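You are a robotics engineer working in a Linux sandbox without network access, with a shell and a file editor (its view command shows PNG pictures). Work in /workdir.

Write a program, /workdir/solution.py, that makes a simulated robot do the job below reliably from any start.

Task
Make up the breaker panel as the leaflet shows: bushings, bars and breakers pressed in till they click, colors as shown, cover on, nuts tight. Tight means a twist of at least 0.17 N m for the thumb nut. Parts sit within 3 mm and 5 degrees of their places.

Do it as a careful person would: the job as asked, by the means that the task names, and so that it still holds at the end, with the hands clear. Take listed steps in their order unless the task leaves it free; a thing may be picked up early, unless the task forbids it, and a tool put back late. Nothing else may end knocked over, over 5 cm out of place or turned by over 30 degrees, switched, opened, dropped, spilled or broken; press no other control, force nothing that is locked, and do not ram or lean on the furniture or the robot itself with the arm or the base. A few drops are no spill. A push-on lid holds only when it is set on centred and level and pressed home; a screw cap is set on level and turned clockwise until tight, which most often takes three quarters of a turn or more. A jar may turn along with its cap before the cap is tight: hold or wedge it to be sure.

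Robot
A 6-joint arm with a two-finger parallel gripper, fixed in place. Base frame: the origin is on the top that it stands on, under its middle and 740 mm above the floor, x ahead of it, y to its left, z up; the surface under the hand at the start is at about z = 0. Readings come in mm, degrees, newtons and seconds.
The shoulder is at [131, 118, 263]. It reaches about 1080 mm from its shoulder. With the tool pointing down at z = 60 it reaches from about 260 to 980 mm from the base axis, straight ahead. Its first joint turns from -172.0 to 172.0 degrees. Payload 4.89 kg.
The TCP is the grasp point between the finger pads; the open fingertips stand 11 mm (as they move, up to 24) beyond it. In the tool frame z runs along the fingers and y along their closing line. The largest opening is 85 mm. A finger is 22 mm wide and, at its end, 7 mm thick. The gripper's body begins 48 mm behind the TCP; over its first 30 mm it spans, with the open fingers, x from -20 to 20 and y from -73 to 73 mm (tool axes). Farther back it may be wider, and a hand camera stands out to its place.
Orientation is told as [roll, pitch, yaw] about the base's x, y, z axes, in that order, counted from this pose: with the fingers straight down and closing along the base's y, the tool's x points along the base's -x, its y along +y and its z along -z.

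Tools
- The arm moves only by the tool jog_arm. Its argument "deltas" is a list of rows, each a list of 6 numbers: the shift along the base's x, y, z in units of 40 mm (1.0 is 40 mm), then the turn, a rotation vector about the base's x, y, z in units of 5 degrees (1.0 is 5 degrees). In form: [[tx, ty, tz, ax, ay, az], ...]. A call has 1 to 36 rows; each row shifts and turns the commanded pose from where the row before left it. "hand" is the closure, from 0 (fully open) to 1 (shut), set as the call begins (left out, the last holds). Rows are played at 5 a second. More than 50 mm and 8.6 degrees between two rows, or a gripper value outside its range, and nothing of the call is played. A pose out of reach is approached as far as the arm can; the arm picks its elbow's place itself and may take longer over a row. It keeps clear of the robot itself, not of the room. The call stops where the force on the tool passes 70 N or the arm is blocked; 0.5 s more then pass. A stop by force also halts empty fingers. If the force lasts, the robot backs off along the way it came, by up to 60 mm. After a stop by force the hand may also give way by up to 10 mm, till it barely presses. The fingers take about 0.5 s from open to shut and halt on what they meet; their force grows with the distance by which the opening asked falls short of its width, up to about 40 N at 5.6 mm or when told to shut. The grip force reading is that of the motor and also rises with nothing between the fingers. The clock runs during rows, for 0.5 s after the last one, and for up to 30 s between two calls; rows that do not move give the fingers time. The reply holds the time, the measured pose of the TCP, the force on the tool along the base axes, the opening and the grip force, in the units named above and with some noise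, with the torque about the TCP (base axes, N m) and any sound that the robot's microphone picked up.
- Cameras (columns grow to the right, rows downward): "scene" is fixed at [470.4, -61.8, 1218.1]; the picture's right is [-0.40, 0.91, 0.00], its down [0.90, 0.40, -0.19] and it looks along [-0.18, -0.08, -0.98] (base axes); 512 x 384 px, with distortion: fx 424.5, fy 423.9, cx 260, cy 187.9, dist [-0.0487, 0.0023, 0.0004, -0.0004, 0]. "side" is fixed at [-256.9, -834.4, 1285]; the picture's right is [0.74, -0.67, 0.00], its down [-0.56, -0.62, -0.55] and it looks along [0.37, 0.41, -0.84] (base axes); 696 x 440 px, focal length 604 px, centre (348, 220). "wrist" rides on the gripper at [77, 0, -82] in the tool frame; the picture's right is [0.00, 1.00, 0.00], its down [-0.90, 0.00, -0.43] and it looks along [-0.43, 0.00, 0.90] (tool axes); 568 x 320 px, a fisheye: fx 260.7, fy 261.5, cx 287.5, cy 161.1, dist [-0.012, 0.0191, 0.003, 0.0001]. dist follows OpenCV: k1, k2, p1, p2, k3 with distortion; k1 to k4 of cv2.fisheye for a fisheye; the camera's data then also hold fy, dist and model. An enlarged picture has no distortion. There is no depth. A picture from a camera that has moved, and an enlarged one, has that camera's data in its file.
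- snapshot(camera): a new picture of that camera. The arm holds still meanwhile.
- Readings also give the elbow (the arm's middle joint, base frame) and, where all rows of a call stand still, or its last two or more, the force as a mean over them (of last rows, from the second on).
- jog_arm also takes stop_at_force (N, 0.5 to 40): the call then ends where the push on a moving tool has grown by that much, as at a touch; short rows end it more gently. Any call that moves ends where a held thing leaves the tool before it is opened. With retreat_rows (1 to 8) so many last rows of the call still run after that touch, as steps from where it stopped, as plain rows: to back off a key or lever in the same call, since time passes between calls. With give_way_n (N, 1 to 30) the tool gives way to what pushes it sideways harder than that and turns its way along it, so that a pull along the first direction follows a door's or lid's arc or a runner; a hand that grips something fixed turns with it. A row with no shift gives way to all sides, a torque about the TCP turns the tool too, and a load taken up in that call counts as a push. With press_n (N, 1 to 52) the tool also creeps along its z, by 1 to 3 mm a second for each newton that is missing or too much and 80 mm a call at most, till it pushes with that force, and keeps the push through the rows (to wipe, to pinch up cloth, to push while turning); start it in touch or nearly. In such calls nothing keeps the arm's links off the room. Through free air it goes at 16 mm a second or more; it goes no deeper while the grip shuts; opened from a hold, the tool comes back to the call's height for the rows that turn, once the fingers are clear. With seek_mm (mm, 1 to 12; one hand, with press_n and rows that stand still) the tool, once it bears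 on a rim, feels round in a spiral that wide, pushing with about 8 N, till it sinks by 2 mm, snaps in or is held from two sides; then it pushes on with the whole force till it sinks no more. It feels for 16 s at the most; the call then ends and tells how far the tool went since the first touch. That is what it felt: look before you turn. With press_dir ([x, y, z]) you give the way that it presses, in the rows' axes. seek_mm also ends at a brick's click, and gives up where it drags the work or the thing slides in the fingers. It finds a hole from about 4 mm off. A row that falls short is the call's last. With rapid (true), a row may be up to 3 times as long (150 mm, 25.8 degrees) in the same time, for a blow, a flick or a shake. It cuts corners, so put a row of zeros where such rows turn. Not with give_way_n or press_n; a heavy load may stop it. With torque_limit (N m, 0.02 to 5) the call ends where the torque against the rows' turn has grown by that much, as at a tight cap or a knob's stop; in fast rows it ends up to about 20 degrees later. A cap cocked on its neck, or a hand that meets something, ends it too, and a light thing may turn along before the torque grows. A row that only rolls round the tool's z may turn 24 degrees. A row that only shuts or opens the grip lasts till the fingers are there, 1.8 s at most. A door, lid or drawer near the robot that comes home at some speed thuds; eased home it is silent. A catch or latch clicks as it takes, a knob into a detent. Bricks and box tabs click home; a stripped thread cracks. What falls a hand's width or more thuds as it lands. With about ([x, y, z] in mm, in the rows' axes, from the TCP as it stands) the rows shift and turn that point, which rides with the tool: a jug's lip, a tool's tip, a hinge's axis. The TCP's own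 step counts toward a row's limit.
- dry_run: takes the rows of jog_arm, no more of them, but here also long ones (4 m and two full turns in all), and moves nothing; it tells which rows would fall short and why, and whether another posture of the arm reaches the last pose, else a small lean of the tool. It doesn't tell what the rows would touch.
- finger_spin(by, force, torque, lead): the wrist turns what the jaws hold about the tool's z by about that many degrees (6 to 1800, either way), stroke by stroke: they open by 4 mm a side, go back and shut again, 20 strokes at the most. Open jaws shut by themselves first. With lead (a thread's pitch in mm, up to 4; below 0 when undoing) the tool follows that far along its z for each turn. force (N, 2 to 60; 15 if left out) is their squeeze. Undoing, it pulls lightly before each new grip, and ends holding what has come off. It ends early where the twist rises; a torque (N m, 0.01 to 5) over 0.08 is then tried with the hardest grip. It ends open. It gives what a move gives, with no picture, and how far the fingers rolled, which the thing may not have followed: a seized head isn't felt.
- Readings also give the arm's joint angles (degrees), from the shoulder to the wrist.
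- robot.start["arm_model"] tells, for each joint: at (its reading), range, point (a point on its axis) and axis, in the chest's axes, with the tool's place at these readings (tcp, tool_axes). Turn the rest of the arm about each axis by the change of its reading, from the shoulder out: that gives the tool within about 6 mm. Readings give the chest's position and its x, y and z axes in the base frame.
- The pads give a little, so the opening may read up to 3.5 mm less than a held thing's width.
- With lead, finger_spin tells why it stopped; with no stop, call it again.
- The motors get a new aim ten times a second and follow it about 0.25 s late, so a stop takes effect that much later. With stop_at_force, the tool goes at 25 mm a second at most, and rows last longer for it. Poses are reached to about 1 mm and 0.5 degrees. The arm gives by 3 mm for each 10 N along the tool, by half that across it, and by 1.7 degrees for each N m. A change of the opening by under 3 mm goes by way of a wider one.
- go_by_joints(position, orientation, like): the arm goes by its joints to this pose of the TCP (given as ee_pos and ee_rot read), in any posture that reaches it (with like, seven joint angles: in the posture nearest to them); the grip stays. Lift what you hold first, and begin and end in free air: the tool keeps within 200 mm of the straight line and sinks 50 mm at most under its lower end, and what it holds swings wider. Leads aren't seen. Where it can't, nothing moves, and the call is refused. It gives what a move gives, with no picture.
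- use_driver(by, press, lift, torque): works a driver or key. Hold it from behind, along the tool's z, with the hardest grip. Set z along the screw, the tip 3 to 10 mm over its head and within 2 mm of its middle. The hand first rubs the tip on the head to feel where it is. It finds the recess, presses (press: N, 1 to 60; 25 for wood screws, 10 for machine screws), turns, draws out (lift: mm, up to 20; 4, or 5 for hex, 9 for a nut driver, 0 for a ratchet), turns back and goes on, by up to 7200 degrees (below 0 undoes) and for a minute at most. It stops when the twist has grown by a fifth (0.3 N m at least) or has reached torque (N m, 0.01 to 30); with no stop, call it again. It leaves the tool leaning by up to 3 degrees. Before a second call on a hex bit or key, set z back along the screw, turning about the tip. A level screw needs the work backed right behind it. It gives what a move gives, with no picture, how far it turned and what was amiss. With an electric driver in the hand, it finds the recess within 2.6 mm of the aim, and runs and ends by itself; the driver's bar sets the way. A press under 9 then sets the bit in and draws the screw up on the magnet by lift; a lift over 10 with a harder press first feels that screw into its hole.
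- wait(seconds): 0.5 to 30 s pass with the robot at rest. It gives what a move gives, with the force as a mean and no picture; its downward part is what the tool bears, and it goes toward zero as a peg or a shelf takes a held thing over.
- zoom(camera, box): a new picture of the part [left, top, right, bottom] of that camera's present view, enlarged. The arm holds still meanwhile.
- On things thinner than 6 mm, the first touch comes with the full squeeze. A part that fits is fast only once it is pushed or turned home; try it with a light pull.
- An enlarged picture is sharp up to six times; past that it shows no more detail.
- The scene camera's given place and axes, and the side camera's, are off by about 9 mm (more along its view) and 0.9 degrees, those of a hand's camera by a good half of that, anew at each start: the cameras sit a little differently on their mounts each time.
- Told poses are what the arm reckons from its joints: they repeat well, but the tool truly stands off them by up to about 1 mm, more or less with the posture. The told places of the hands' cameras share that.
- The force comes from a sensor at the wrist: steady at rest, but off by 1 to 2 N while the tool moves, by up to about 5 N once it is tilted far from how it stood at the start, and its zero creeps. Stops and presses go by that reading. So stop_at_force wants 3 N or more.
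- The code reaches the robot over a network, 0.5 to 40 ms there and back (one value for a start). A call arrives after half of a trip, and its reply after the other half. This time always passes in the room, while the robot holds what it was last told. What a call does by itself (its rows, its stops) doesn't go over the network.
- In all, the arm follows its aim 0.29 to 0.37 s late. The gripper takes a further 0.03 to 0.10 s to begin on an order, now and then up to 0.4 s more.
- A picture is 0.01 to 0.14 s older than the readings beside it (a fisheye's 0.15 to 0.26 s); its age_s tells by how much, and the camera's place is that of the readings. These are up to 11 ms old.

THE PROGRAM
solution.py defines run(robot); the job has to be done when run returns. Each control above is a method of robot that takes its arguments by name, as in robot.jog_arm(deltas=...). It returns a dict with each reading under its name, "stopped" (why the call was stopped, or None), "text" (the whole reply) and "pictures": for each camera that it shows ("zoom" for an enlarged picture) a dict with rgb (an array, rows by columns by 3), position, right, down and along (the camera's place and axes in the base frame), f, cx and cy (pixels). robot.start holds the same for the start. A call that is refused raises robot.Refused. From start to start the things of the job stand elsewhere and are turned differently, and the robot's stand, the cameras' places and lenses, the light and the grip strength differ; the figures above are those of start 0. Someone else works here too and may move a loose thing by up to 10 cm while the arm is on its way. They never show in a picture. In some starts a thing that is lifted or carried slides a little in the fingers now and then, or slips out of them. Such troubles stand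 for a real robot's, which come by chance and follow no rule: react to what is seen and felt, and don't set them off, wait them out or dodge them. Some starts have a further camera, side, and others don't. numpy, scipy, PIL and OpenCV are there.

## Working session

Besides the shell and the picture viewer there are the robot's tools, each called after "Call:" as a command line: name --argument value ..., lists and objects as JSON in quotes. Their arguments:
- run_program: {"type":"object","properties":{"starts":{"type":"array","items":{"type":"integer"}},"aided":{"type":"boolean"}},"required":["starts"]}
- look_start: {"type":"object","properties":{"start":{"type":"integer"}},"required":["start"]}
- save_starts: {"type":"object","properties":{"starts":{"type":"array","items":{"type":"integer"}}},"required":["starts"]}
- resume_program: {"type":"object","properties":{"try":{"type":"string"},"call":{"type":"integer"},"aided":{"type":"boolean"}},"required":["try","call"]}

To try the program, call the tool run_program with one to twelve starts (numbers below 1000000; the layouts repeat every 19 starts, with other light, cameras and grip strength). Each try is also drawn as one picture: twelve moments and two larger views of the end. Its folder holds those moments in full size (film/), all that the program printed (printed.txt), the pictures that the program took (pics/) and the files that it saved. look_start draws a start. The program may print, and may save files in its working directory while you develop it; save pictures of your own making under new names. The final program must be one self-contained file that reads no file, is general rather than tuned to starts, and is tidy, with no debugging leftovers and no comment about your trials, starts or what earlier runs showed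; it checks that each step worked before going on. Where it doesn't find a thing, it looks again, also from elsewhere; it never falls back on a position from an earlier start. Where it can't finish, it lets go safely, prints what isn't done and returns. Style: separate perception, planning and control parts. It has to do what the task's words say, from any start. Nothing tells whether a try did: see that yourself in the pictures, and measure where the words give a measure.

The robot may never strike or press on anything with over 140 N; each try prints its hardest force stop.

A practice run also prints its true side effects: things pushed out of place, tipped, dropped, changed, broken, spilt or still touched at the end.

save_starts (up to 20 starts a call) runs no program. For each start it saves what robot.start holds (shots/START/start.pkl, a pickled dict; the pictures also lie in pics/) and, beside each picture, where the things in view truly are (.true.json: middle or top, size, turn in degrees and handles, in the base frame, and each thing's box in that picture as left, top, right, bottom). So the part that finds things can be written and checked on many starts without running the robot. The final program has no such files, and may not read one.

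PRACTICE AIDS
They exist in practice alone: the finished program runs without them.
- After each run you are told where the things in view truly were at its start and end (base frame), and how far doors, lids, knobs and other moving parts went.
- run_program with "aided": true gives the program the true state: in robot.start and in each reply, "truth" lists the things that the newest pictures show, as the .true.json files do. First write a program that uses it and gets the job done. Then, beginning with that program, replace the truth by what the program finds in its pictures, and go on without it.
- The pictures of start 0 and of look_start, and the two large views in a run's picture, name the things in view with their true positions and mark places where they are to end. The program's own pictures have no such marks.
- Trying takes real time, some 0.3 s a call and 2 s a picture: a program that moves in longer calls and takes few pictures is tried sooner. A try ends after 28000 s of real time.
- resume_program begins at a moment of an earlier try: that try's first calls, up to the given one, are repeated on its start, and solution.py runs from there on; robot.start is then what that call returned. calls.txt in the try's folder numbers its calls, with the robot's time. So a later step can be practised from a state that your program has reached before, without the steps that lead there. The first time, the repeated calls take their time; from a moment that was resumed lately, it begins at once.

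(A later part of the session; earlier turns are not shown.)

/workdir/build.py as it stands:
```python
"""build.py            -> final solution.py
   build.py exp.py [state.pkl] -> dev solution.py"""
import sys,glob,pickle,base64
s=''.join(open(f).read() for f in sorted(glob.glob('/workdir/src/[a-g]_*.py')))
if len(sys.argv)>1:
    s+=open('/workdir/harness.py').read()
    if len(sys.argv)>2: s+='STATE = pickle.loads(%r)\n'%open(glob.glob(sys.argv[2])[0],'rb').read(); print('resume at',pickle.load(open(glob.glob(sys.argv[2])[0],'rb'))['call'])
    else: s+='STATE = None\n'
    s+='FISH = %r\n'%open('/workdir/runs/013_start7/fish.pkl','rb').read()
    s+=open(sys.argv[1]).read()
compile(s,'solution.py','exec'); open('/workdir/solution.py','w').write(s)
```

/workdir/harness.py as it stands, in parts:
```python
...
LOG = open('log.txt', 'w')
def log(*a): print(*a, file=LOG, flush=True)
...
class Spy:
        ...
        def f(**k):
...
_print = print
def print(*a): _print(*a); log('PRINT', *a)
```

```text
truly, at the start (base frame, mm): panel cover middle [278.0, 202.0, 12.0], turned -96.0 degrees; feeder bushing middle [561.0, 257.0, 11.0], turned -70.0 degrees; cable bushing middle [474.0, 212.0, 11.0], turned -122.0 degrees; cable bushing middle [490.0, 114.0, 11.0], turned -97.0 degrees; cable bushing middle [434.0, 130.0, 11.0], turned -87.0 degrees; cable bushing middle [452.0, 59.0, 11.0], turned -110.0 degrees; neutral bar middle [88.0, -386.0, 11.0], turned -93.0 degrees; ground bar middle [137.0, -582.0, 11.0], turned -92.0 degrees; main breaker middle [416.0, -435.0, 37.0], turned -79.0 degrees; red breaker middle [423.0, -644.0, 37.0], turned -96.0 degrees; yellow breaker middle [277.0, -427.0, 37.0], turned -98.0 degrees; blue breaker middle [286.0, -669.0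, 37.0], turned -117.0 degrees; white breaker middle [301.0, -518.0, 37.0], turned -89.0 degrees; yellow breaker middle [314.0, -607.0, 37.0], turned -94.0 degrees; green breaker middle [285.0, -474.0, 37.0], turned -90.0 degrees; blue breaker middle [459.0, -507.0, 37.0], turned -89.0 degrees
truly, at the end (base frame, mm): panel cover middle [278.0, 202.0, 12.0], turned -96.0 degrees; feeder bushing middle [561.0, 257.0, 11.0], turned -70.0 degrees; cable bushing middle [474.0, 212.0, 11.0], turned -122.0 degrees; cable bushing middle [490.0, 114.0, 11.0], turned -97.0 degrees; cable bushing middle [434.0, 130.0, 11.0], turned -87.0 degrees; cable bushing middle [452.0, 59.0, 11.0], turned -110.0 degrees; neutral bar middle [88.0, -386.0, 11.0], turned -93.0 degrees; ground bar middle [137.0, -582.0, 11.0], turned -92.0 degrees; main breaker middle [416.0, -435.0, 37.0], turned -79.0 degrees; red breaker middle [423.0, -644.0, 37.0], turned -96.0 degrees; yellow breaker middle [277.0, -427.0, 37.0], turned -98.0 degrees; blue breaker middle [286.0, -669.0, 37.0], turned -117.0 degrees; white breaker middle [301.0, -518.0, 37.0], turned -89.0 degrees; yellow breaker middle [314.0, -607.0, 37.0], turned -94.0 degrees; green breaker middle [285.0, -474.0, 37.0], turned -90.0 degrees; blue breaker middle [459.0, -507.0, 37.0], turned -89.0 degrees
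Traceback (most recent call last):
  File "solution.py", line 1935, in run
    JOB = job = Job(Spy(robot)); job.prepare(); save(job, 'ready')
                                 ~~~~~~~~~~~^^
  File "solution.py", line 1739, in prepare
    self.arm.move(raised(self.arm.pose, max(0, 400 - self.arm.pose[2, 3])))
    ~~~~~~~~~~~~~^^^^^^^^^^^^^^^^^^^^^^^^^^^^^^^^^^^^^^^^^^^^^^^^^^^^^^^^^^
  File "solution.py", line 1356, in move
    self.follow([[goal]], pace, **options)
    ~~~~~~~~~~~^^^^^^^^^^^^^^^^^^^^^^^^^^^
  File "solution.py", line 1349, in follow
    stopped = self.jog(rows or [STILL], **options)
  File "solution.py", line 1337, in jog
    stopped = self.call("jog_arm", deltas=rows[start:start + 36], **options)
  File "solution.py", line 1318, in call
    self.reading = getattr(self.robot, control)(**arguments)
                   ~~~~~~~~~~~~~~~~~~~~~~~~~~~~^^^^^^^^^^^^^
  File "solution.py", line 1869, in f
    log(s.n, name[:3], who[:44], str(o).replace("'", ''), f"t{r['time']:.0f}", r['ee_pos'], r['ee_rot'], 'F', r.get('mean force', r['force']), 'M', r['ft_torque'], 'w', r['grip_width'], ' | '.join(x))
    ~~~^^^^^^^^^^^^^^^^^^^^^^^^^^^^^^^^^^^^^^^^^^^^^^^^^^^^^^^^^^^^^^^^^^^^^^^^^^^^^^^^^^^^^^^^^^^^^^^^^^^^^^^^^^^^^^^^^^^^^^^^^^^^^^^^^^^^^^^^^^^^^^^^^^^^^^^^^^^^^^^^^^^^^^^^^^^^^^^^^^^^^^^^^^^^^^^^^
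  File "solution.py", line 1845, in log
    def log(*a): print(*a, file=LOG, flush=True)
                 ~~~~~^^^^^^^^^^^^^^^^^^^^^^^^^^
TypeError: print() got an unexpected keyword argument 'file'

start 16: the program crashed; ended at 1 s after 1 calls; force stops 0; side effects: none; picture: runs/023_start16/film.png
truly, at the start (base frame, mm): panel cover middle [271.0, 215.0, 12.0], turned -83.0 degrees; feeder bushing middle [550.0, 276.0, 11.0], turned -118.0 degrees; cable bushing middle [501.0, 174.0, 11.0], turned -70.0 degrees; cable bushing middle [436.0, 155.0, 11.0], turned -79.0 degrees; cable bushing middle [486.0, 96.0, 11.0], turned -110.0 degrees; cable bushing middle [431.0, 99.0, 11.0], turned -85.0 degrees; neutral bar middle [176.0, -466.0, 11.0], turned -93.0 degrees; ground bar middle [83.0, -496.0, 11.0], turned -126.0 degrees; main breaker middle [405.0, -438.0, 37.0], turned -82.0 degrees; red breaker middle [444.0, -640.0, 37.0], turned -119.0 degrees; yellow breaker middle [274.0, -420.0, 37.0], turned -92.0 degrees; blue breaker middle [288.0, -679.0, 37.0], turned -106.0 degrees; white breaker middle [262.0, -521.0, 37.0], turned -89.0 degrees; yellow breaker middle [274.0, -591.0, 37.0], turned -65.0 degrees; green breaker middle [286.0, -469.0, 37.0], turned -89.0 degrees; blue breaker middle [432.0, -511.0, 37.0], turned -83.0 degrees
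truly, at the end (base frame, mm): panel cover middle [271.0, 215.0, 12.0], turned -83.0 degrees; feeder bushing middle [550.0, 276.0, 11.0], turned -118.0 degrees; cable bushing middle [501.0, 174.0, 11.0], turned -70.0 degrees; cable bushing middle [436.0, 155.0, 11.0], turned -79.0 degrees; cable bushing middle [486.0, 96.0, 11.0], turned -110.0 degrees; cable bushing middle [431.0, 99.0, 11.0], turned -85.0 degrees; neutral bar middle [176.0, -466.0, 11.0], turned -93.0 degrees; ground bar middle [83.0, -496.0, 11.0], turned -126.0 degrees; main breaker middle [405.0, -438.0, 37.0], turned -82.0 degrees; red breaker middle [444.0, -640.0, 37.0], turned -119.0 degrees; yellow breaker middle [274.0, -420.0, 37.0], turned -92.0 degrees; blue breaker middle [288.0, -679.0, 37.0], turned -106.0 degrees; white breaker middle [262.0, -521.0, 37.0], turned -89.0 degrees; yellow breaker middle [274.0, -591.0, 37.0], turned -65.0 degrees; green breaker middle [286.0, -469.0, 37.0], turned -89.0 degrees; blue breaker middle [432.0, -511.0, 37.0], turned -83.0 degrees
Traceback (most recent call last):
  File "solution.py", line 1935, in run
    JOB = job = Job(Spy(robot)); job.prepare(); save(job, 'ready')
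                                 ~~~~~~~~~~~^^
  File "solution.py", line 1739, in prepare
    self.arm.move(raised(self.arm.pose, max(0, 400 - self.arm.pose[2, 3])))
    ~~~~~~~~~~~~~^^^^^^^^^^^^^^^^^^^^^^^^^^^^^^^^^^^^^^^^^^^^^^^^^^^^^^^^^^
  File "solution.py", line 1356, in move
    self.follow([[goal]], pace, **options)
    ~~~~~~~~~~~^^^^^^^^^^^^^^^^^^^^^^^^^^^
  File "solution.py", line 1349, in follow
    stopped = self.jog(rows or [STILL], **options)
  File "solution.py", line 1337, in jog
    stopped = self.call("jog_arm", deltas=rows[start:start + 36], **options)
  File "solution.py", line 1318, in call
    self.reading = getattr(self.robot, control)(**arguments)
                   ~~~~~~~~~~~~~~~~~~~~~~~~~~~~^^^^^^^^^^^^^
  File "solution.py", line 1869, in f
    log(s.n, name[:3], who[:44], str(o).replace("'", ''), f"t{r['time']:.0f}", r['ee_pos'], r['ee_rot'], 'F', r.get('mean force', r['force']), 'M', r['ft_torque'], 'w', r['grip_width'], ' | '.join(x))
    ~~~^^^^^^^^^^^^^^^^^^^^^^^^^^^^^^^^^^^^^^^^^^^^^^^^^^^^^^^^^^^^^^^^^^^^^^^^^^^^^^^^^^^^^^^^^^^^^^^^^^^^^^^^^^^^^^^^^^^^^^^^^^^^^^^^^^^^^^^^^^^^^^^^^^^^^^^^^^^^^^^^^^^^^^^^^^^^^^^^^^^^^^^^^^^^^^^^^
  File "solution.py", line 1845, in log
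    def log(*a): print(*a, file=LOG, flush=True)
                 ~~~~~^^^^^^^^^^^^^^^^^^^^^^^^^^
TypeError: print() got an unexpected keyword argument 'file'

start 17: the program crashed; ended at 1 s after 1 calls; force stops 0; side effects: none; picture: runs/023_start17/film.png
truly, at the start (base frame, mm): panel cover middle [299.0, 207.0, 12.0], turned -88.0 degrees; feeder bushing middle [560.0, 255.0, 11.0], turned -91.0 degrees; cable bushing middle [444.0, 260.0, 11.0], turned -110.0 degrees; cable bushing middle [503.0, 42.0, 11.0], turned -87.0 degrees; cable bushing middle [558.0, 61.0, 11.0], turned -54.0 degrees; cable bushing middle [446.0, 58.0, 11.0], turned -113.0 degrees; neutral bar middle [136.0, -387.0, 11.0], turned -55.0 degrees; ground bar middle [164.0, -538.0, 11.0], turned -94.0 degrees; main breaker middle [415.0, -412.0, 37.0], turned -84.0 degrees; red breaker middle [398.0, -637.0, 37.0], turned -56.0 degrees; yellow breaker middle [316.0, -419.0, 37.0], turned -81.0 degrees; blue breaker middle [292.0, -690.0, 37.0], turned -111.0 degrees; white breaker middle [281.0, -517.0, 37.0], turned -86.0 degrees; yellow breaker middle [297.0, -595.0, 37.0], turned -90.0 degrees; green breaker middle [289.0, -468.0, 37.0], turned -95.0 degrees; blue breaker middle [424.0, -482.0, 37.0], turned -113.0 degrees
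truly, at the end (base frame, mm): panel cover middle [299.0, 207.0, 12.0], turned -88.0 degrees; feeder bushing middle [560.0, 255.0, 11.0], turned -91.0 degrees; cable bushing middle [444.0, 260.0, 11.0], turned -110.0 degrees; cable bushing middle [503.0, 42.0, 11.0], turned -87.0 degrees; cable bushing middle [558.0, 61.0, 11.0], turned -54.0 degrees; cable bushing middle [446.0, 58.0, 11.0], turned -113.0 degrees; neutral bar middle [136.0, -387.0, 11.0], turned -55.0 degrees; ground bar middle [164.0, -538.0, 11.0], turned -94.0 degrees; main breaker middle [415.0, -412.0, 37.0], turned -84.0 degrees; red breaker middle [398.0, -637.0, 37.0], turned -56.0 degrees; yellow breaker middle [316.0, -419.0, 37.0], turned -81.0 degrees; blue breaker middle [292.0, -690.0, 37.0], turned -111.0 degrees; white breaker middle [281.0, -517.0, 37.0], turned -86.0 degrees; yellow breaker middle [297.0, -595.0, 37.0], turned -90.0 degrees; green breaker middle [289.0, -468.0, 37.0], turned -95.0 degrees; blue breaker middle [424.0, -482.0, 37.0], turned -113.0 degrees
Traceback (most recent call last):
  File "solution.py", line 1935, in run
    JOB = job = Job(Spy(robot)); job.prepare(); save(job, 'ready')
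                                 ~~~~~~~~~~~^^
  File "solution.py", line 1739, in prepare
    self.arm.move(raised(self.arm.pose, max(0, 400 - self.arm.pose[2, 3])))
    ~~~~~~~~~~~~~^^^^^^^^^^^^^^^^^^^^^^^^^^^^^^^^^^^^^^^^^^^^^^^^^^^^^^^^^^
  File "solution.py", line 1356, in move
    self.follow([[goal]], pace, **options)
    ~~~~~~~~~~~^^^^^^^^^^^^^^^^^^^^^^^^^^^
  File "solution.py", line 1349, in follow
    stopped = self.jog(rows or [STILL], **options)
  File "solution.py", line 1337, in jog
    stopped = self.call("jog_arm", deltas=rows[start:start + 36], **options)
  File "solution.py", line 1318, in call
    self.reading = getattr(self.robot, control)(**arguments)
                   ~~~~~~~~~~~~~~~~~~~~~~~~~~~~^^^^^^^^^^^^^
  File "solution.py", line 1869, in f
    log(s.n, name[:3], who[:44], str(o).replace("'", ''), f"t{r['time']:.0f}", r['ee_pos'], r['ee_rot'], 'F', r.get('mean force', r['force']), 'M', r['ft_torque'], 'w', r['grip_width'], ' | '.join(x))
    ~~~^^^^^^^^^^^^^^^^^^^^^^^^^^^^^^^^^^^^^^^^^^^^^^^^^^^^^^^^^^^^^^^^^^^^^^^^^^^^^^^^^^^^^^^^^^^^^^^^^^^^^^^^^^^^^^^^^^^^^^^^^^^^^^^^^^^^^^^^^^^^^^^^^^^^^^^^^^^^^^^^^^^^^^^^^^^^^^^^^^^^^^^^^^^^^^^^^
  File "solution.py", line 1845, in log
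    def log(*a): print(*a, file=LOG, flush=True)
                 ~~~~~^^^^^^^^^^^^^^^^^^^^^^^^^^
TypeError: print() got an unexpected keyword argument 'file'

start 18: the program crashed; ended at 1 s after 1 calls; force stops 0; side effects: none; picture: runs/023_start18/film.png
truly, at the start (base frame, mm): panel cover middle [249.0, 223.0, 12.0], turned -99.0 degrees; feeder bushing middle [560.0, 256.0, 11.0], turned -110.0 degrees; cable bushing middle [501.0, 237.0, 11.0], turned -113.0 degrees; cable bushing middle [453.0, 191.0, 11.0], turned -91.0 degrees; cable bushing middle [414.0, 117.0, 11.0], turned -80.0 degrees; cable bushing middle [451.0, 69.0, 11.0], turned -104.0 degrees; neutral bar middle [100.0, -331.0, 11.0], turned -83.0 degrees; ground bar middle [78.0, -570.0, 11.0], turned -123.0 degrees; main breaker middle [427.0, -418.0, 37.0], turned -90.0 degrees; red breaker middle [482.0, -632.0, 37.0], turned -114.0 degrees; yellow breaker middle [273.0, -411.0, 37.0], turned -84.0 degrees; blue breaker middle [262.0, -671.0, 37.0], turned -91.0 degrees; white breaker middle [279.0, -529.0, 37.0], turned -85.0 degrees; yellow breaker middle [260.0, -602.0, 37.0], turned -90.0 degrees; green breaker middle [305.0, -480.0, 37.0], turned -89.0 degrees; blue breaker middle [535.0, -458.0, 37.0], turned -107.0 degrees
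truly, at the end (base frame, mm): panel cover middle [249.0, 223.0, 12.0], turned -99.0 degrees; feeder bushing middle [560.0, 256.0, 11.0], turned -110.0 degrees; cable bushing middle [501.0, 237.0, 11.0], turned -113.0 degrees; cable bushing middle [453.0, 191.0, 11.0], turned -91.0 degrees; cable bushing middle [414.0, 117.0, 11.0], turned -80.0 degrees; cable bushing middle [451.0, 69.0, 11.0], turned -104.0 degrees; neutral bar middle [100.0, -331.0, 11.0], turned -83.0 degrees; ground bar middle [78.0, -570.0, 11.0], turned -123.0 degrees; main breaker middle [427.0, -418.0, 37.0], turned -90.0 degrees; red breaker middle [482.0, -632.0, 37.0], turned -114.0 degrees; yellow breaker middle [273.0, -411.0, 37.0], turned -84.0 degrees; blue breaker middle [262.0, -671.0, 37.0], turned -91.0 degrees; white breaker middle [279.0, -529.0, 37.0], turned -85.0 degrees; yellow breaker middle [260.0, -602.0, 37.0], turned -90.0 degrees; green breaker middle [305.0, -480.0, 37.0], turned -89.0 degrees; blue breaker middle [535.0, -458.0, 37.0], turned -107.0 degrees
Traceback (most recent call last):
  File "solution.py", line 1935, in run
    JOB = job = Job(Spy(robot)); job.prepare(); save(job, 'ready')
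                                 ~~~~~~~~~~~^^
  File "solution.py", line 1739, in prepare
    self.arm.move(raised(self.arm.pose, max(0, 400 - self.arm.pose[2, 3])))
    ~~~~~~~~~~~~~^^^^^^^^^^^^^^^^^^^^^^^^^^^^^^^^^^^^^^^^^^^^^^^^^^^^^^^^^^
  File "solution.py", line 1356, in move
    self.follow([[goal]], pace, **options)
    ~~~~~~~~~~~^^^^^^^^^^^^^^^^^^^^^^^^^^^
  File "solution.py", line 1349, in follow
    stopped = self.jog(rows or [STILL], **options)
  File "solution.py", line 1337, in jog
    stopped = self.call("jog_arm", deltas=rows[start:start + 36], **options)
  File "solution.py", line 1318, in call
    self.reading = getattr(self.robot, control)(**arguments)
                   ~~~~~~~~~~~~~~~~~~~~~~~~~~~~^^^^^^^^^^^^^
  File "solution.py", line 1869, in f
    log(s.n, name[:3], who[:44], str(o).replace("'", ''), f"t{r['time']:.0f}", r['ee_pos'], r['ee_rot'], 'F', r.get('mean force', r['force']), 'M', r['ft_torque'], 'w', r['grip_width'], ' | '.join(x))
    ~~~^^^^^^^^^^^^^^^^^^^^^^^^^^^^^^^^^^^^^^^^^^^^^^^^^^^^^^^^^^^^^^^^^^^^^^^^^^^^^^^^^^^^^^^^^^^^^^^^^^^^^^^^^^^^^^^^^^^^^^^^^^^^^^^^^^^^^^^^^^^^^^^^^^^^^^^^^^^^^^^^^^^^^^^^^^^^^^^^^^^^^^^^^^^^^^^^^
  File "solution.py", line 1845, in log
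    def log(*a): print(*a, file=LOG, flush=True)
                 ~~~~~^^^^^^^^^^^^^^^^^^^^^^^^^^
TypeError: print() got an unexpected keyword argument 'file'

start 19: the program crashed; ended at 1 s after 1 calls; force stops 0; side effects: none; picture: runs/023_start19/film.png
truly, at the start (base frame, mm): panel cover middle [243.0, 210.0, 12.0], turned -86.0 degrees; feeder bushing middle [527.0, 199.0, 11.0], turned -98.0 degrees; cable bushing middle [398.0, 165.0, 11.0], turned -105.0 degrees; cable bushing middle [395.0, 222.0, 11.0], turned -85.0 degrees; cable bushing middle [456.0, 119.0, 11.0], turned -109.0 degrees; cable bushing middle [395.0, 66.0, 11.0], turned -109.0 degrees; neutral bar middle [111.0, -336.0, 11.0], turned -63.0 degrees; ground bar middle [116.0, -581.0, 11.0], turned -126.0 degrees; main breaker middle [423.0, -430.0, 37.0], turned -90.0 degrees; red breaker middle [537.0, -541.0, 37.0], turned -56.0 degrees; yellow breaker middle [264.0, -422.0, 37.0], turned -90.0 degrees; blue breaker middle [293.0, -690.0, 37.0], turned -98.0 degrees; white breaker middle [308.0, -521.0, 37.0], turned -91.0 degrees; yellow breaker middle [355.0, -629.0, 37.0], turned -113.0 degrees; green breaker middle [277.0, -474.0, 37.0], turned -89.0 degrees; blue breaker middle [426.0, -507.0, 37.0], turned -88.0 degrees
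truly, at the end (base frame, mm): panel cover middle [243.0, 210.0, 12.0], turned -86.0 degrees; feeder bushing middle [527.0, 199.0, 11.0], turned -98.0 degrees; cable bushing middle [398.0, 165.0, 11.0], turned -105.0 degrees; cable bushing middle [395.0, 222.0, 11.0], turned -85.0 degrees; cable bushing middle [456.0, 119.0, 11.0], turned -109.0 degrees; cable bushing middle [395.0, 66.0, 11.0], turned -109.0 degrees; neutral bar middle [111.0, -336.0, 11.0], turned -63.0 degrees; ground bar middle [116.0, -581.0, 11.0], turned -126.0 degrees; main breaker middle [423.0, -430.0, 37.0], turned -90.0 degrees; red breaker middle [537.0, -541.0, 37.0], turned -56.0 degrees; yellow breaker middle [264.0, -422.0, 37.0], turned -90.0 degrees; blue breaker middle [293.0, -690.0, 37.0], turned -98.0 degrees; white breaker middle [308.0, -521.0, 37.0], turned -91.0 degrees; yellow breaker middle [355.0, -629.0, 37.0], turned -113.0 degrees; green breaker middle [277.0, -474.0, 37.0], turned -89.0 degrees; blue breaker middle [426.0, -507.0, 37.0], turned -88.0 degrees
Traceback (most recent call last):
  File "solution.py", line 1935, in run
    JOB = job = Job(Spy(robot)); job.prepare(); save(job, 'ready')
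                                 ~~~~~~~~~~~^^
  File "solution.py", line 1739, in prepare
    self.arm.move(raised(self.arm.pose, max(0, 400 - self.arm.pose[2, 3])))
    ~~~~~~~~~~~~~^^^^^^^^^^^^^^^^^^^^^^^^^^^^^^^^^^^^^^^^^^^^^^^^^^^^^^^^^^
  File "solution.py", line 1356, in move
    self.follow([[goal]], pace, **options)
    ~~~~~~~~~~~^^^^^^^^^^^^^^^^^^^^^^^^^^^
  File "solution.py", line 1349, in follow
    stopped = self.jog(rows or [STILL], **options)
  File "solution.py", line 1337, in jog
    stopped = self.call("jog_arm", deltas=rows[start:start + 36], **options)
  File "solution.py", line 1318, in call
    self.reading = getattr(self.robot, control)(**arguments)
                   ~~~~~~~~~~~~~~~~~~~~~~~~~~~~^^^^^^^^^^^^^
  File "solution.py", line 1869, in f
    log(s.n, name[:3], who[:44], str(o).replace("'", ''), f"t{r['time']:.0f}", r['ee_pos'], r['ee_rot'], 'F', r.get('mean force', r['force']), 'M', r['ft_torque'], 'w', r['grip_width'], ' | '.join(x))
    ~~~^^^^^^^^^^^^^^^^^^^^^^^^^^^^^^^^^^^^^^^^^^^^^^^^^^^^^^^^^^^^^^^^^^^^^^^^^^^^^^^^^^^^^^^^^^^^^^^^^^^^^^^^^^^^^^^^^^^^^^^^^^^^^^^^^^^^^^^^^^^^^^^^^^^^^^^^^^^^^^^^^^^^^^^^^^^^^^^^^^^^^^^^^^^^^^^^^
  File "solution.py", line 1845, in log
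    def log(*a): print(*a, file=LOG, flush=True)
                 ~~~~~^^^^^^^^^^^^^^^^^^^^^^^^^^
TypeError: print() got an unexpected keyword argument 'file'

start 20: the program crashed; ended at 2 s after 1 calls; force stops 0; side effects: none; picture: runs/023_start20/film.png
truly, at the start (base frame, mm): panel cover middle [271.0, 233.0, 12.0], turned -88.0 degrees; feeder bushing middle [512.0, 204.0, 11.0], turned -120.0 degrees; cable bushing middle [434.0, 271.0, 11.0], turned -110.0 degrees; cable bushing middle [477.0, 147.0, 11.0], turned -90.0 degrees; cable bushing middle [554.0, 51.0, 11.0], turned -54.0 degrees; cable bushing middle [325.0, 29.0, 11.0], turned -68.0 degrees; neutral bar middle [123.0, -360.0, 11.0], turned -94.0 degrees; ground bar middle [179.0, -611.0, 11.0], turned -82.0 degrees; main breaker middle [384.0, -418.0, 37.0], turned -90.0 degrees; red breaker middle [425.0, -659.0, 37.0], turned -68.0 degrees; yellow breaker middle [285.0, -413.0, 37.0], turned -88.0 degrees; blue breaker middle [278.0, -640.0, 37.0], turned -107.0 degrees; white breaker middle [299.0, -535.0, 37.0], turned -96.0 degrees; yellow breaker middle [285.0, -587.0, 37.0], turned -90.0 degrees; green breaker middle [262.0, -473.0, 37.0], turned -89.0 degrees; blue breaker middle [506.0, -481.0, 37.0], turned -97.0 degrees
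truly, at the end (base frame, mm): panel cover middle [271.0, 233.0, 12.0], turned -88.0 degrees; feeder bushing middle [512.0, 204.0, 11.0], turned -120.0 degrees; cable bushing middle [434.0, 271.0, 11.0], turned -110.0 degrees; cable bushing middle [477.0, 147.0, 11.0], turned -90.0 degrees; cable bushing middle [554.0, 51.0, 11.0], turned -54.0 degrees; cable bushing middle [325.0, 29.0, 11.0], turned -68.0 degrees; neutral bar middle [123.0, -360.0, 11.0], turned -94.0 degrees; ground bar middle [179.0, -611.0, 11.0], turned -82.0 degrees; main breaker middle [384.0, -418.0, 37.0], turned -90.0 degrees; red breaker middle [425.0, -659.0, 37.0], turned -68.0 degrees; yellow breaker middle [285.0, -413.0, 37.0], turned -88.0 degrees; blue breaker middle [278.0, -640.0, 37.0], turned -107.0 degrees; white breaker middle [299.0, -535.0, 37.0], turned -96.0 degrees; yellow breaker middle [285.0, -587.0, 37.0], turned -90.0 degrees; green breaker middle [262.0, -473.0, 37.0], turned -89.0 degrees; blue breaker middle [506.0, -481.0, 37.0], turned -97.0 degrees
Traceback (most recent call last):
  File "solution.py", line 1935, in run
    JOB = job = Job(Spy(robot)); job.prepare(); save(job, 'ready')
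                                 ~~~~~~~~~~~^^
  File "solution.py", line 1739, in prepare
    self.arm.move(raised(self.arm.pose, max(0, 400 - self.arm.pose[2, 3])))
    ~~~~~~~~~~~~~^^^^^^^^^^^^^^^^^^^^^^^^^^^^^^^^^^^^^^^^^^^^^^^^^^^^^^^^^^
  File "solution.py", line 1356, in move
    self.follow([[goal]], pace, **options)
    ~~~~~~~~~~~^^^^^^^^^^^^^^^^^^^^^^^^^^^
  File "solution.py", line 1349, in follow
    stopped = self.jog(rows or [STILL], **options)
  File "solution.py", line 1337, in jog
    stopped = self.call("jog_arm", deltas=rows[start:start + 36], **options)
  File "solution.py", line 1318, in call
    self.reading = getattr(self.robot, control)(**arguments)
                   ~~~~~~~~~~~~~~~~~~~~~~~~~~~~^^^^^^^^^^^^^
  File "solution.py", line 1869, in f
    log(s.n, name[:3], who[:44], str(o).replace("'", ''), f"t{r['time']:.0f}", r['ee_pos'], r['ee_rot'], 'F', r.get('mean force', r['force']), 'M', r['ft_torque'], 'w', r['grip_width'], ' | '.join(x))
    ~~~^^^^^^^^^^^^^^^^^^^^^^^^^^^^^^^^^^^^^^^^^^^^^^^^^^^^^^^^^^^^^^^^^^^^^^^^^^^^^^^^^^^^^^^^^^^^^^^^^^^^^^^^^^^^^^^^^^^^^^^^^^^^^^^^^^^^^^^^^^^^^^^^^^^^^^^^^^^^^^^^^^^^^^^^^^^^^^^^^^^^^^^^^^^^^^^^^
  File "solution.py", line 1845, in log
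    def log(*a): print(*a, file=LOG, flush=True)
                 ~~~~~^^^^^^^^^^^^^^^^^^^^^^^^^^
TypeError: print() got an unexpected keyword argument 'file'

start 21: the program crashed; ended at 1 s after 1 calls; force stops 0; side effects: none; picture: runs/023_start21/film.png
truly, at the start (base frame, mm): panel cover middle [271.0, 182.0, 12.0], turned -90.0 degrees; feeder bushing middle [514.0, 252.0, 11.0], turned -107.0 degrees; cable bushing middle [430.0, 271.0, 11.0], turned -73.0 degrees; cable bushing middle [490.0, 181.0, 11.0], turned -100.0 degrees; cable bushing middle [505.0, -31.0, 11.0], turned -104.0 degrees; cable bushing middle [461.0, 64.0, 11.0], turned -75.0 degrees; neutral bar middle [121.0, -357.0, 11.0], turned -91.0 degrees; ground bar middle [185.0, -627.0, 11.0], turned -95.0 degrees; main breaker middle [382.0, -443.0, 37.0], turned -93.0 degrees; red breaker middle [467.0, -631.0, 37.0], turned -119.0 degrees; yellow breaker middle [287.0, -402.0, 37.0], turned -87.0 degrees; blue breaker middle [304.0, -651.0, 37.0], turned -80.0 degrees; white breaker middle [295.0, -523.0, 37.0], turned -91.0 degrees; yellow breaker middle [278.0, -584.0, 37.0], turned -91.0 degrees; green breaker middle [282.0, -472.0, 37.0], turned -92.0 degrees; blue breaker middle [423.0, -510.0, 37.0], turned -81.0 degrees
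truly, at the end (base frame, mm): panel cover middle [271.0, 182.0, 12.0], turned -90.0 degrees; feeder bushing middle [514.0, 252.0, 11.0], turned -107.0 degrees; cable bushing middle [430.0, 271.0, 11.0], turned -73.0 degrees; cable bushing middle [490.0, 181.0, 11.0], turned -100.0 degrees; cable bushing middle [505.0, -31.0, 11.0], turned -104.0 degrees; cable bushing middle [461.0, 64.0, 11.0], turned -75.0 degrees; neutral bar middle [121.0, -357.0, 11.0], turned -91.0 degrees; ground bar middle [185.0, -627.0, 11.0], turned -95.0 degrees; main breaker middle [382.0, -443.0, 37.0], turned -93.0 degrees; red breaker middle [467.0, -631.0, 37.0], turned -119.0 degrees; yellow breaker middle [287.0, -402.0, 37.0], turned -87.0 degrees; blue breaker middle [304.0, -651.0, 37.0], turned -80.0 degrees; white breaker middle [295.0, -523.0, 37.0], turned -91.0 degrees; yellow breaker middle [278.0, -584.0, 37.0], turned -91.0 degrees; green breaker middle [282.0, -472.0, 37.0], turned -92.0 degrees; blue breaker middle [423.0, -510.0, 37.0], turned -81.0 degrees
Traceback (most recent call last):
  File "solution.py", line 1935, in run
    JOB = job = Job(Spy(robot)); job.prepare(); save(job, 'ready')
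                                 ~~~~~~~~~~~^^
  File "solution.py", line 1739, in prepare
    self.arm.move(raised(self.arm.pose, max(0, 400 - self.arm.pose[2, 3])))
    ~~~~~~~~~~~~~^^^^^^^^^^^^^^^^^^^^^^^^^^^^^^^^^^^^^^^^^^^^^^^^^^^^^^^^^^
  File "solution.py", line 1356, in move
    self.follow([[goal]], pace, **options)
    ~~~~~~~~~~~^^^^^^^^^^^^^^^^^^^^^^^^^^^
  File "solution.py", line 1349, in follow
    stopped = self.jog(rows or [STILL], **options)
  File "solution.py", line 1337, in jog
    stopped = self.call("jog_arm", deltas=rows[start:start + 36], **options)
  File "solution.py", line 1318, in call
    self.reading = getattr(self.robot, control)(**arguments)
                   ~~~~~~~~~~~~~~~~~~~~~~~~~~~~^^^^^^^^^^^^^
  File "solution.py", line 1869, in f
    log(s.n, name[:3], who[:44], str(o).replace("'", ''), f"t{r['time']:.0f}", r['ee_pos'], r['ee_rot'], 'F', r.get('mean force', r['force']), 'M', r['ft_torque'], 'w', r['grip_width'], ' | '.join(x))
    ~~~^^^^^^^^^^^^^^^^^^^^^^^^^^^^^^^^^^^^^^^^^^^^^^^^^^^^^^^^^^^^^^^^^^^^^^^^^^^^^^^^^^^^^^^^^^^^^^^^^^^^^^^^^^^^^^^^^^^^^^^^^^^^^^^^^^^^^^^^^^^^^^^^^^^^^^^^^^^^^^^^^^^^^^^^^^^^^^^^^^^^^^^^^^^^^^^^^
  File "solution.py", line 1845, in log
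    def log(*a): print(*a, file=LOG, flush=True)
                 ~~~~~^^^^^^^^^^^^^^^^^^^^^^^^^^
TypeError: print() got an unexpected keyword argument 'file'

start 22: the program crashed; ended at 1 s after 1 calls; force stops 0; side effects: none; picture: runs/023_start22/film.png
truly, at the start (base frame, mm): panel cover middle [269.0, 209.0, 12.0], turned -89.0 degrees; feeder bushing middle [516.0, 144.0, 11.0], turned -58.0 degrees; cable bushing middle [516.0, 234.0, 11.0], turned -113.0 degrees; cable bushing middle [521.0, 86.0, 11.0], turned -79.0 degrees; cable bushing middle [459.0, 137.0, 11.0], turned -82.0 degrees; cable bushing middle [440.0, 9.0, 11.0], turned -55.0 degrees; neutral bar middle [151.0, -409.0, 11.0], turned -65.0 degrees; ground bar middle [159.0, -566.0, 11.0], turned -51.0 degrees; main breaker middle [392.0, -431.0, 37.0], turned -91.0 degrees; red breaker middle [461.0, -634.0, 37.0], turned -79.0 degrees; yellow breaker middle [277.0, -425.0, 37.0], turned -90.0 degrees; blue breaker middle [296.0, -657.0, 37.0], turned -102.0 degrees; white breaker middle [275.0, -525.0, 37.0], turned -106.0 degrees; yellow breaker middle [293.0, -577.0, 37.0], turned -93.0 degrees; green breaker middle [285.0, -474.0, 37.0], turned -90.0 degrees; blue breaker middle [379.0, -500.0, 37.0], turned -88.0 degrees
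truly, at the end (base frame, mm): panel cover middle [269.0, 209.0, 12.0], turned -89.0 degrees; feeder bushing middle [516.0, 144.0, 11.0], turned -58.0 degrees; cable bushing middle [516.0, 234.0, 11.0], turned -113.0 degrees; cable bushing middle [521.0, 86.0, 11.0], turned -79.0 degrees; cable bushing middle [459.0, 137.0, 11.0], turned -82.0 degrees; cable bushing middle [440.0, 9.0, 11.0], turned -55.0 degrees; neutral bar middle [151.0, -409.0, 11.0], turned -65.0 degrees; ground bar middle [159.0, -566.0, 11.0], turned -51.0 degrees; main breaker middle [392.0, -431.0, 37.0], turned -91.0 degrees; red breaker middle [461.0, -634.0, 37.0], turned -79.0 degrees; yellow breaker middle [277.0, -425.0, 37.0], turned -90.0 degrees; blue breaker middle [296.0, -657.0, 37.0], turned -102.0 degrees; white breaker middle [275.0, -525.0, 37.0], turned -106.0 degrees; yellow breaker middle [293.0, -577.0, 37.0], turned -93.0 degrees; green breaker middle [285.0, -474.0, 37.0], turned -90.0 degrees; blue breaker middle [379.0, -500.0, 37.0], turned -88.0 degrees
Traceback (most recent call last):
  File "solution.py", line 1935, in run
    JOB = job = Job(Spy(robot)); job.prepare(); save(job, 'ready')
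                                 ~~~~~~~~~~~^^
  File "solution.py", line 1739, in prepare
    self.arm.move(raised(self.arm.pose, max(0, 400 - self.arm.pose[2, 3])))
    ~~~~~~~~~~~~~^^^^^^^^^^^^^^^^^^^^^^^^^^^^^^^^^^^^^^^^^^^^^^^^^^^^^^^^^^
  File "solution.py", line 1356, in move
    self.follow([[goal]], pace, **options)
    ~~~~~~~~~~~^^^^^^^^^^^^^^^^^^^^^^^^^^^
  File "solution.py", line 1349, in follow
    stopped = self.jog(rows or [STILL], **options)
  File "solution.py", line 1337, in jog
    stopped = self.call("jog_arm", deltas=rows[start:start + 36], **options)
  File "solution.py", line 1318, in call
    self.reading = getattr(self.robot, control)(**arguments)
                   ~~~~~~~~~~~~~~~~~~~~~~~~~~~~^^^^^^^^^^^^^
  File "solution.py", line 1869, in f
    log(s.n, name[:3], who[:44], str(o).replace("'", ''), f"t{r['time']:.0f}", r['ee_pos'], r['ee_rot'], 'F', r.get('mean force', r['force']), 'M', r['ft_torque'], 'w', r['grip_width'], ' | '.join(x))
    ~~~^^^^^^^^^^^^^^^^^^^^^^^^^^^^^^^^^^^^^^^^^^^^^^^^^^^^^^^^^^^^^^^^^^^^^^^^^^^^^^^^^^^^^^^^^^^^^^^^^^^^^^^^^^^^^^^^^^^^^^^^^^^^^^^^^^^^^^^^^^^^^^^^^^^^^^^^^^^^^^^^^^^^^^^^^^^^^^^^^^^^^^^^^^^^^^^^^
  File "solution.py", line 1845, in log
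    def log(*a): print(*a, file=LOG, flush=True)
                 ~~~~~^^^^^^^^^^^^^^^^^^^^^^^^^^
TypeError: print() got an unexpected keyword argument 'file'

start 23: the program crashed; ended at 1 s after 1 calls; force stops 0; side effects: none; picture: runs/023_start23/film.png
truly, at the start (base frame, mm): panel cover middle [277.0, 227.0, 12.0], turned -86.0 degrees; feeder bushing middle [501.0, 291.0, 11.0], turned -52.0 degrees; cable bushing middle [511.0, 193.0, 11.0], turned -102.0 degrees; cable bushing middle [433.0, 174.0, 11.0], turned -102.0 degrees; cable bushing middle [448.0, 105.0, 11.0], turned -65.0 degrees; cable bushing middle [425.0, 18.0, 11.0], turned -123.0 degrees; neutral bar middle [67.0, -376.0, 11.0], turned -94.0 degrees; ground bar middle [147.0, -548.0, 11.0], turned -61.0 degrees; main breaker middle [383.0, -415.0, 37.0], turned -91.0 degrees; red breaker middle [474.0, -652.0, 37.0], turned -119.0 degrees; yellow breaker middle [269.0, -425.0, 37.0], turned -91.0 degrees; blue breaker middle [338.0, -685.0, 37.0], turned -117.0 degrees; white breaker middle [304.0, -532.0, 37.0], turned -89.0 degrees; yellow breaker middle [300.0, -599.0, 37.0], turned -114.0 degrees; green breaker middle [269.0, -487.0, 37.0], turned -95.0 degrees; blue breaker middle [509.0, -419.0, 37.0], turned -94.0 degrees
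truly, at the end (base frame, mm): panel cover middle [277.0, 227.0, 12.0], turned -86.0 degrees; feeder bushing middle [501.0, 291.0, 11.0], turned -52.0 degrees; cable bushing middle [511.0, 193.0, 11.0], turned -102.0 degrees; cable bushing middle [433.0, 174.0, 11.0], turned -102.0 degrees; cable bushing middle [448.0, 105.0, 11.0], turned -65.0 degrees; cable bushing middle [425.0, 18.0, 11.0], turned -123.0 degrees; neutral bar middle [67.0, -376.0, 11.0], turned -94.0 degrees; ground bar middle [147.0, -548.0, 11.0], turned -61.0 degrees; main breaker middle [383.0, -415.0, 37.0], turned -91.0 degrees; red breaker middle [474.0, -652.0, 37.0], turned -119.0 degrees; yellow breaker middle [269.0, -425.0, 37.0], turned -91.0 degrees; blue breaker middle [338.0, -685.0, 37.0], turned -117.0 degrees; white breaker middle [304.0, -532.0, 37.0], turned -89.0 degrees; yellow breaker middle [300.0, -599.0, 37.0], turned -114.0 degrees; green breaker middle [269.0, -487.0, 37.0], turned -95.0 degrees; blue breaker middle [509.0, -419.0, 37.0], turned -94.0 degrees
Traceback (most recent call last):
  File "solution.py", line 1935, in run
    JOB = job = Job(Spy(robot)); job.prepare(); save(job, 'ready')
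                                 ~~~~~~~~~~~^^
  File "solution.py", line 1739, in prepare
    self.arm.move(raised(self.arm.pose, max(0, 400 - self.arm.pose[2, 3])))
    ~~~~~~~~~~~~~^^^^^^^^^^^^^^^^^^^^^^^^^^^^^^^^^^^^^^^^^^^^^^^^^^^^^^^^^^
  File "solution.py", line 1356, in move
    self.follow([[goal]], pace, **options)
    ~~~~~~~~~~~^^^^^^^^^^^^^^^^^^^^^^^^^^^
  File "solution.py", line 1349, in follow
    stopped = self.jog(rows or [STILL], **options)
  File "solution.py", line 1337, in jog
    stopped = self.call("jog_arm", deltas=rows[start:start + 36], **options)
  File "solution.py", line 1318, in call
    self.reading = getattr(self.robot, control)(**arguments)
                   ~~~~~~~~~~~~~~~~~~~~~~~~~~~~^^^^^^^^^^^^^
  File "solution.py", line 1869, in f
    log(s.n, name[:3], who[:44], str(o).replace("'", ''), f"t{r['time']:.0f}", r['ee_pos'], r['ee_rot'], 'F', r.get('mean force', r['force']), 'M', r['ft_torque'], 'w', r['grip_width'], ' | '.join(x))
    ~~~^^^^^^^^^^^^^^^^^^^^^^^^^^^^^^^^^^^^^^^^^^^^^^^^^^^^^^^^^^^^^^^^^^^^^^^^^^^^^^^^^^^^^^^^^^^^^^^^^^^^^^^^^^^^^^^^^^^^^^^^^^^^^^^^^^^^^^^^^^^^^^^^^^^^^^^^^^^^^^^^^^^^^^^^^^^^^^^^^^^^^^^^^^^^^^^^^
  File "solution.py", line 1845, in log
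    def log(*a): print(*a, file=LOG, flush=True)
                 ~~~~~^^^^^^^^^^^^^^^^^^^^^^^^^^
TypeError: print() got an unexpected keyword argument 'file'
```

```bash
cd /workdir; python - <<'E'
s=open('harness.py').read()
s=s.replace("def log(*a): print(*a, file=LOG, flush=True)","def log(*a): LOG.write(' '.join(map(str, a)) + '\\n'); LOG.flush()")
open('harness.py','w').write(s)
s=open('build.py').read()
s=s.replace("    s+=open(sys.argv[1]).read()\n","""    s+=open(sys.argv[1]).read()
    s+='''
_run = run
def run(robot):
    try: _run(robot)
    except Exception as e: log(traceback.format_exc()); _print('EXC', repr(e)[:150], [(f.name, f.lineno) for f in traceback.extract_tb(e.__traceback__)[-3:]])
'''
""")
open('build.py','w').write(s)
E
python build.py e9.py; python -m pyflakes solution.py 2>&1 | head; rm -rf runs/023_*
```

```text
python3.13: No module named pyflakes
```

Call:
run_program --starts '[14]' --aided true

```text
start 14: the program ran to its end; ended at 742 s after 396 calls; force stops 0; side effects: none; picture: runs/024_start14/film.png
truly, at the start (base frame, mm): panel cover middle [259.0, 227.0, 12.0], turned -80.0 degrees; feeder bushing middle [548.0, 173.0, 11.0], turned -98.0 degrees; cable bushing middle [495.0, 197.0, 11.0], turned -95.0 degrees; cable bushing middle [547.0, 119.0, 11.0], turned -75.0 degrees; cable bushing middle [445.0, 103.0, 11.0], turned -84.0 degrees; cable bushing middle [447.0, -6.0, 11.0], turned -83.0 degrees; neutral bar middle [141.0, -455.0, 11.0], turned -93.0 degrees; ground bar middle [182.0, -581.0, 11.0], turned -119.0 degrees; main breaker middle [396.0, -411.0, 37.0], turned -88.0 degrees; red breaker middle [406.0, -666.0, 37.0], turned -109.0 degrees; yellow breaker middle [280.0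, -424.0, 37.0], turned -106.0 degrees; blue breaker middle [305.0, -635.0, 37.0], turned -89.0 degrees; white breaker middle [285.0, -524.0, 37.0], turned -96.0 degrees; yellow breaker middle [273.0, -574.0, 37.0], turned -98.0 degrees; green breaker middle [285.0, -474.0, 37.0], turned -90.0 degrees; blue breaker middle [510.0, -488.0, 37.0], turned -74.0 degrees
truly, at the end (base frame, mm): panel cover middle [259.0, 227.0, 12.0], turned -80.0 degrees; feeder bushing middle [368.0, -75.0, 24.0], turned -16.0 degrees; cable bushing middle [385.0, -247.0, 32.0], turned -162.0 degrees; cable bushing middle [368.0, -140.0, 24.0], turned -120.0 degrees; cable bushing middle [368.0, -198.0, 24.0], turned -146.0 degrees; cable bushing middle [498.0, 217.0, 11.0], turned 155.0 degrees; neutral bar middle [224.0, -132.0, 33.0], turned -93.0 degrees; ground bar middle [182.0, -581.0, 11.0], turned -119.0 degrees; main breaker middle [285.0, -88.0, 73.0], turned -92.0 degrees; red breaker middle [396.0, -669.0, 37.0], turned -113.0 degrees; yellow breaker middle [300.0, -400.0, 19.0], turned -99.0 degrees; blue breaker middle [305.0, -634.0, 37.0], turned -90.0 degrees; white breaker middle [285.0, -524.0, 37.0], turned -96.0 degrees; yellow breaker middle [273.0, -574.0, 37.0], turned -98.0 degrees; green breaker middle [285.0, -474.0, 37.0], turned -90.0 degrees; blue breaker middle [510.0, -488.0, 37.0], turned -74.0 degrees
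k 3 /workdir/runs/024_start14
cable bushing in hole 2: the cable bushing sits askew in the fingers
cable bushing in hole 2: the fingers missed the cable bushing
DROP cable bushing panel [ 398. -266.] [([385.0, -247.0, 32.0], -162.0, 0)]
DROP neutral bar panel [ 233. -138.] [([241.0, -129.0, 35.0], -88.0, 144)]
T the arm fell short by 43 mm (out of reach)
DROP main breaker panel [308. -64.] [([285.0, -88.0, 73.0], -92.0, 17)]
DROP yellow breaker table [ 261. -461.] [([300.0, -400.0, 19.0], -99.0, 80)]
DROP blue breaker table [ 326. -582.] [([305.0, -634.0, 37.0], -90.0, 0)]
DROP cable bushing table [414. 285.] [([498.0, 217.0, 11.0], 155.0, 180)]
DROP red breaker table [ 347. -638.] [([396.0, -669.0, 37.0], -113.0, 0)]
```

```bash
cd /workdir; grep -n "PRINT\|STEP" runs/024_start14/log.txt | cut -c1-70 | head -12; awk '/STEP 1/,/STEP 2/' runs/024_start14/log.txt | grep -v "^[0-9]* wai" | sed 's/ M \[[^]]*\]//; s/, /,/g' | cut -c1-190 | head -48
```

```text
52:PRINT k 3 /workdir/runs/024_start14
53:STEP 0
84:STEP 1
101:PRINT cable bushing in hole 2: the cable bushing sits askew in the
131:PRINT cable bushing in hole 2: the fingers missed the cable bushin
177:STEP 2
231:PRINT DROP cable bushing panel [ 398. -266.] [([385.0, -247.0, 32.
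269:PRINT DROP neutral bar panel [ 233. -138.] [([241.0, -129.0, 35.0]
274:PRINT T the arm fell short by 43 mm (out of reach)
308:PRINT DROP main breaker panel [308. -64.] [([285.0, -88.0, 73.0], 
339:PRINT DROP yellow breaker table [ 261. -461.] [([300.0, -400.0, 19
372:PRINT DROP blue breaker table [ 326. -582.] [([305.0, -634.0, 37.0
STEP 1
73 jog travel<travel<pick {deltas: 17} t143 [338.9,-190.2,252.3] [0.1,0.1,121.0] F [0.5,0.5,-0.4] w 37.1 
74 go_ flip<travel<pick<fit<advance {} t147 [338.8,-189.5,251.5] [0.3,0.0,-59.1] F [0.4,1.0,-1.1] w 37.1 
75 jog travel<pick<fit {deltas: 15,hand: 0.51} t151 [446.6,-5.9,128.6] [-0.4,0.2,29.8] F [0.1,-0.3,-0.4] w 42.2 
77 zoom picture<picture<inspect<new<pick<fit [235,89,341,196]
   INSPECT cable bushing [447.4  -5.7  12.5] up [0. 0. 1.] h 0 s 0.63 0.1s
78 jog move<lower<grasp {deltas: 2} t153 [446.6,-6.1,128.7] [0.1,-0.2,30.3] F [-0.3,-0.7,-0.8] w 42.2 
79 jog touch<<genexpr><lower<grasp {deltas: 24,stop_at_force: 7} t158 [446.6,-6.4,39.1] [-0.2,0.1,29.9] F [0.5,0.5,0.1] w 42.2 
80 jog settle<lower<grasp<pick {deltas: 1} t159 [446.6,-6.4,39.2] [-0.2,0.1,29.9] F [0.3,0.5,0.0] w 42.2 
81 jog settle<lower<grasp<pick {deltas: 1} t160 [446.6,-6.4,39.2] [-0.2,0.1,29.9] F [0.5,0.1,-0.3] w 42.2 
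82 jog settle<lower<grasp<pick {deltas: 1} t161 [445.4,-6.4,38.1] [0.2,-0.2,29.9] F [0.5,0.3,-0.3] w 42.2 
83 jog settle<lower<grasp<pick {deltas: 1} t162 [446.4,-5.6,39.1] [0.2,-0.2,29.9] F [0.0,0.0,-0.1] w 42.2 
84 jog set_opening<grasp<pick<fit {deltas: 2,hand: 1.0} t163 [446.3,-5.6,39.1] [0.2,-0.2,29.9] F [-0.23,0.26,-0.17] w 23.5 
86 zoom picture<look_in_hand<fit<advance<complete [225,144,349,268]
   FIND_IN_HAND ('cable bushing',None) 0.2s
PRINT cable bushing in hole 2: the cable bushing sits askew in the fingers
87 jog touch<carry<set_down<free_hand {deltas: 9,stop_at_force: 30} t167 [446.4,-5.5,69.2] [0.2,-0.2,29.9] F [0.7,-0.1,-0.9] w 23.5 
88 jog travel<carry<set_down {deltas: 15} t171 [448.9,274.6,146.7] [0.1,0.3,35.5] F [0.1,0.1,-0.7] w 23.5 
89 jog touch<set_down<free_hand<recover {deltas: 25,stop_at_force: 6} t176 [449.1,275.1,53.3] [0.4,-0.1,35.0] F [0.4,0.1,0.0] w 23.5 
90 jog touch<set_down<free_hand<recover {deltas: 24,stop_at_force: 4} t180 [449.5,275.3,39.3] [0.4,-0.1,35.0] F [-0.2,0.4,0.0] w 23.5 stopped in row 15: the force on the tool changed by as m
91 jog set_opening<let_go<set_down<free_hand {deltas: 2,hand: 0.56} t181 [449.1,275.2,39.1] [0.1,-0.5,35.0] F [0.02,0.14,-0.56] w 37.1 
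92 jog touch<let_go<set_down<free_hand {deltas: 24,stop_at_force: 12} t187 [448.9,274.9,128.6] [0.1,-0.5,35.0] F [0.0,0.5,-0.7] w 37.1 
93 jog travel<look<search_around {deltas: 6,hand: 0.01} t188 [467.1,288.1,265.2] [0.2,22.3,35.4] F [0.7,1.5,-0.7] w 84.3 
95 zoom picture<picture<look<search_around<short_search<advance [153,28,419,293]
96 jog travel<look<search_around {deltas: 13,hand: 0.01} t193 [384.2,319.8,251.9] [0.2,-2.6,-34.7] F [0.7,0.2,-0.2] w 84.3 
98 zoom picture<picture<look<search_around<short_search<advance [154,28,420,294]
99 jog travel<look<search_around {deltas: 22,hand: 0.01} t199 [470.1,198.1,252.4] [0.3,-2.6,105.4] F [-0.2,0.1,-0.5] w 84.3 
101 zoom picture<picture<look<search_around<short_search<advance [154,28,419,294]
102 jog travel<look<search_around {deltas: 15,hand: 0.01} t204 [540.4,340.0,237.1] [0.0,45.5,35.3] F [1.1,1.4,0.1] w 84.3 
104 zoom picture<picture<look<search_around<short_search<advance [154,28,420,294]
   FIND_PARTS ['cable bushing [450.8 276.3  12.5] up [0. 0. 1.] h 0 s 0.81'] 0.2s
SAVED nat104 at call 104 real 271
105 jog travel<pick<fit {deltas: 10,hand: 0.51} t210 [445.0,103.5,128.7] [0.1,0.1,14.6] F [0.1,0.0,-0.3] w 42.2 
107 zoom picture<picture<inspect<new<pick<fit [233,89,339,195]
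   INSPECT cable bushing [445.7 103.2  12.5] up [0. 0. 1.] h 0 s 0.76 0.1s
108 jog move<lower<grasp {deltas: 2} t212 [444.6,102.6,128.6] [-0.1,-0.3,15.2] F [0.5,0.5,-0.5] w 42.2 
109 jog touch<<genexpr><lower<grasp {deltas: 24,stop_at_force: 7} t217 [445.0,102.4,39.3] [0.1,0.1,14.6] F [-0.1,0.4,0.1] w 42.2 
110 jog settle<lower<grasp<pick {deltas: 1} t218 [445.0,102.5,39.2] [0.1,0.1,15.2] F [0.0,0.2,0.0] w 42.2 
111 jog settle<lower<grasp<pick {deltas: 1} t219 [444.2,102.8,38.3] [0.1,0.1,15.1] F [-0.3,-0.1,-0.1] w 42.2 
112 jog set_opening<grasp<pick<fit {deltas: 2,hand: 1.0} t221 [443.9,102.8,38.3] [-0.1,-0.2,15.1] F [-0.04,0.16,0.06] w 0.0 
PRINT cable bushing in hole 2: the fingers missed the cable bushing
113 jog set_opening<let_go<free_hand<recover {deltas: 2,hand: 0.93} t222 [443.9,102.8,38.3] [-0.1,-0.2,15.1] F [-0.12,0.03,0.18] w 6.1 
114 jog touch<let_go<free_hand<recover {deltas: 24,stop_at_force: 12} t227 [443.9,102.6,130.8] [-0.1,-0.2,15.1] F [0.4,0.3,-1.0] w 6.1 
115 jog travel<look<search_around {deltas: 6,hand: 0.01} t229 [466.4,108.5,264.5] [-0.2,22.5,14.8] F [-0.5,1.4,-1.1] w 84.3 
117 zoom picture<picture<look<search_around<short_search<advance [155,27,421,293]
118 jog travel<look<search_around {deltas: 13,hand: 0.01} t234 [398.7,167.2,252.3] [0.1,-2.5,-54.8] F [0.9,0.0,-0.6] w 84.3 
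120 zoom picture<picture<look<search_around<short_search<advance [154,28,419,294]
121 jog travel<look<search_around {deltas: 22,hand: 0.01} t240 [436.7,24.4,251.9] [0.0,-2.6,84.6] F [-0.4,0.2,-0.4] w 84.3 
```

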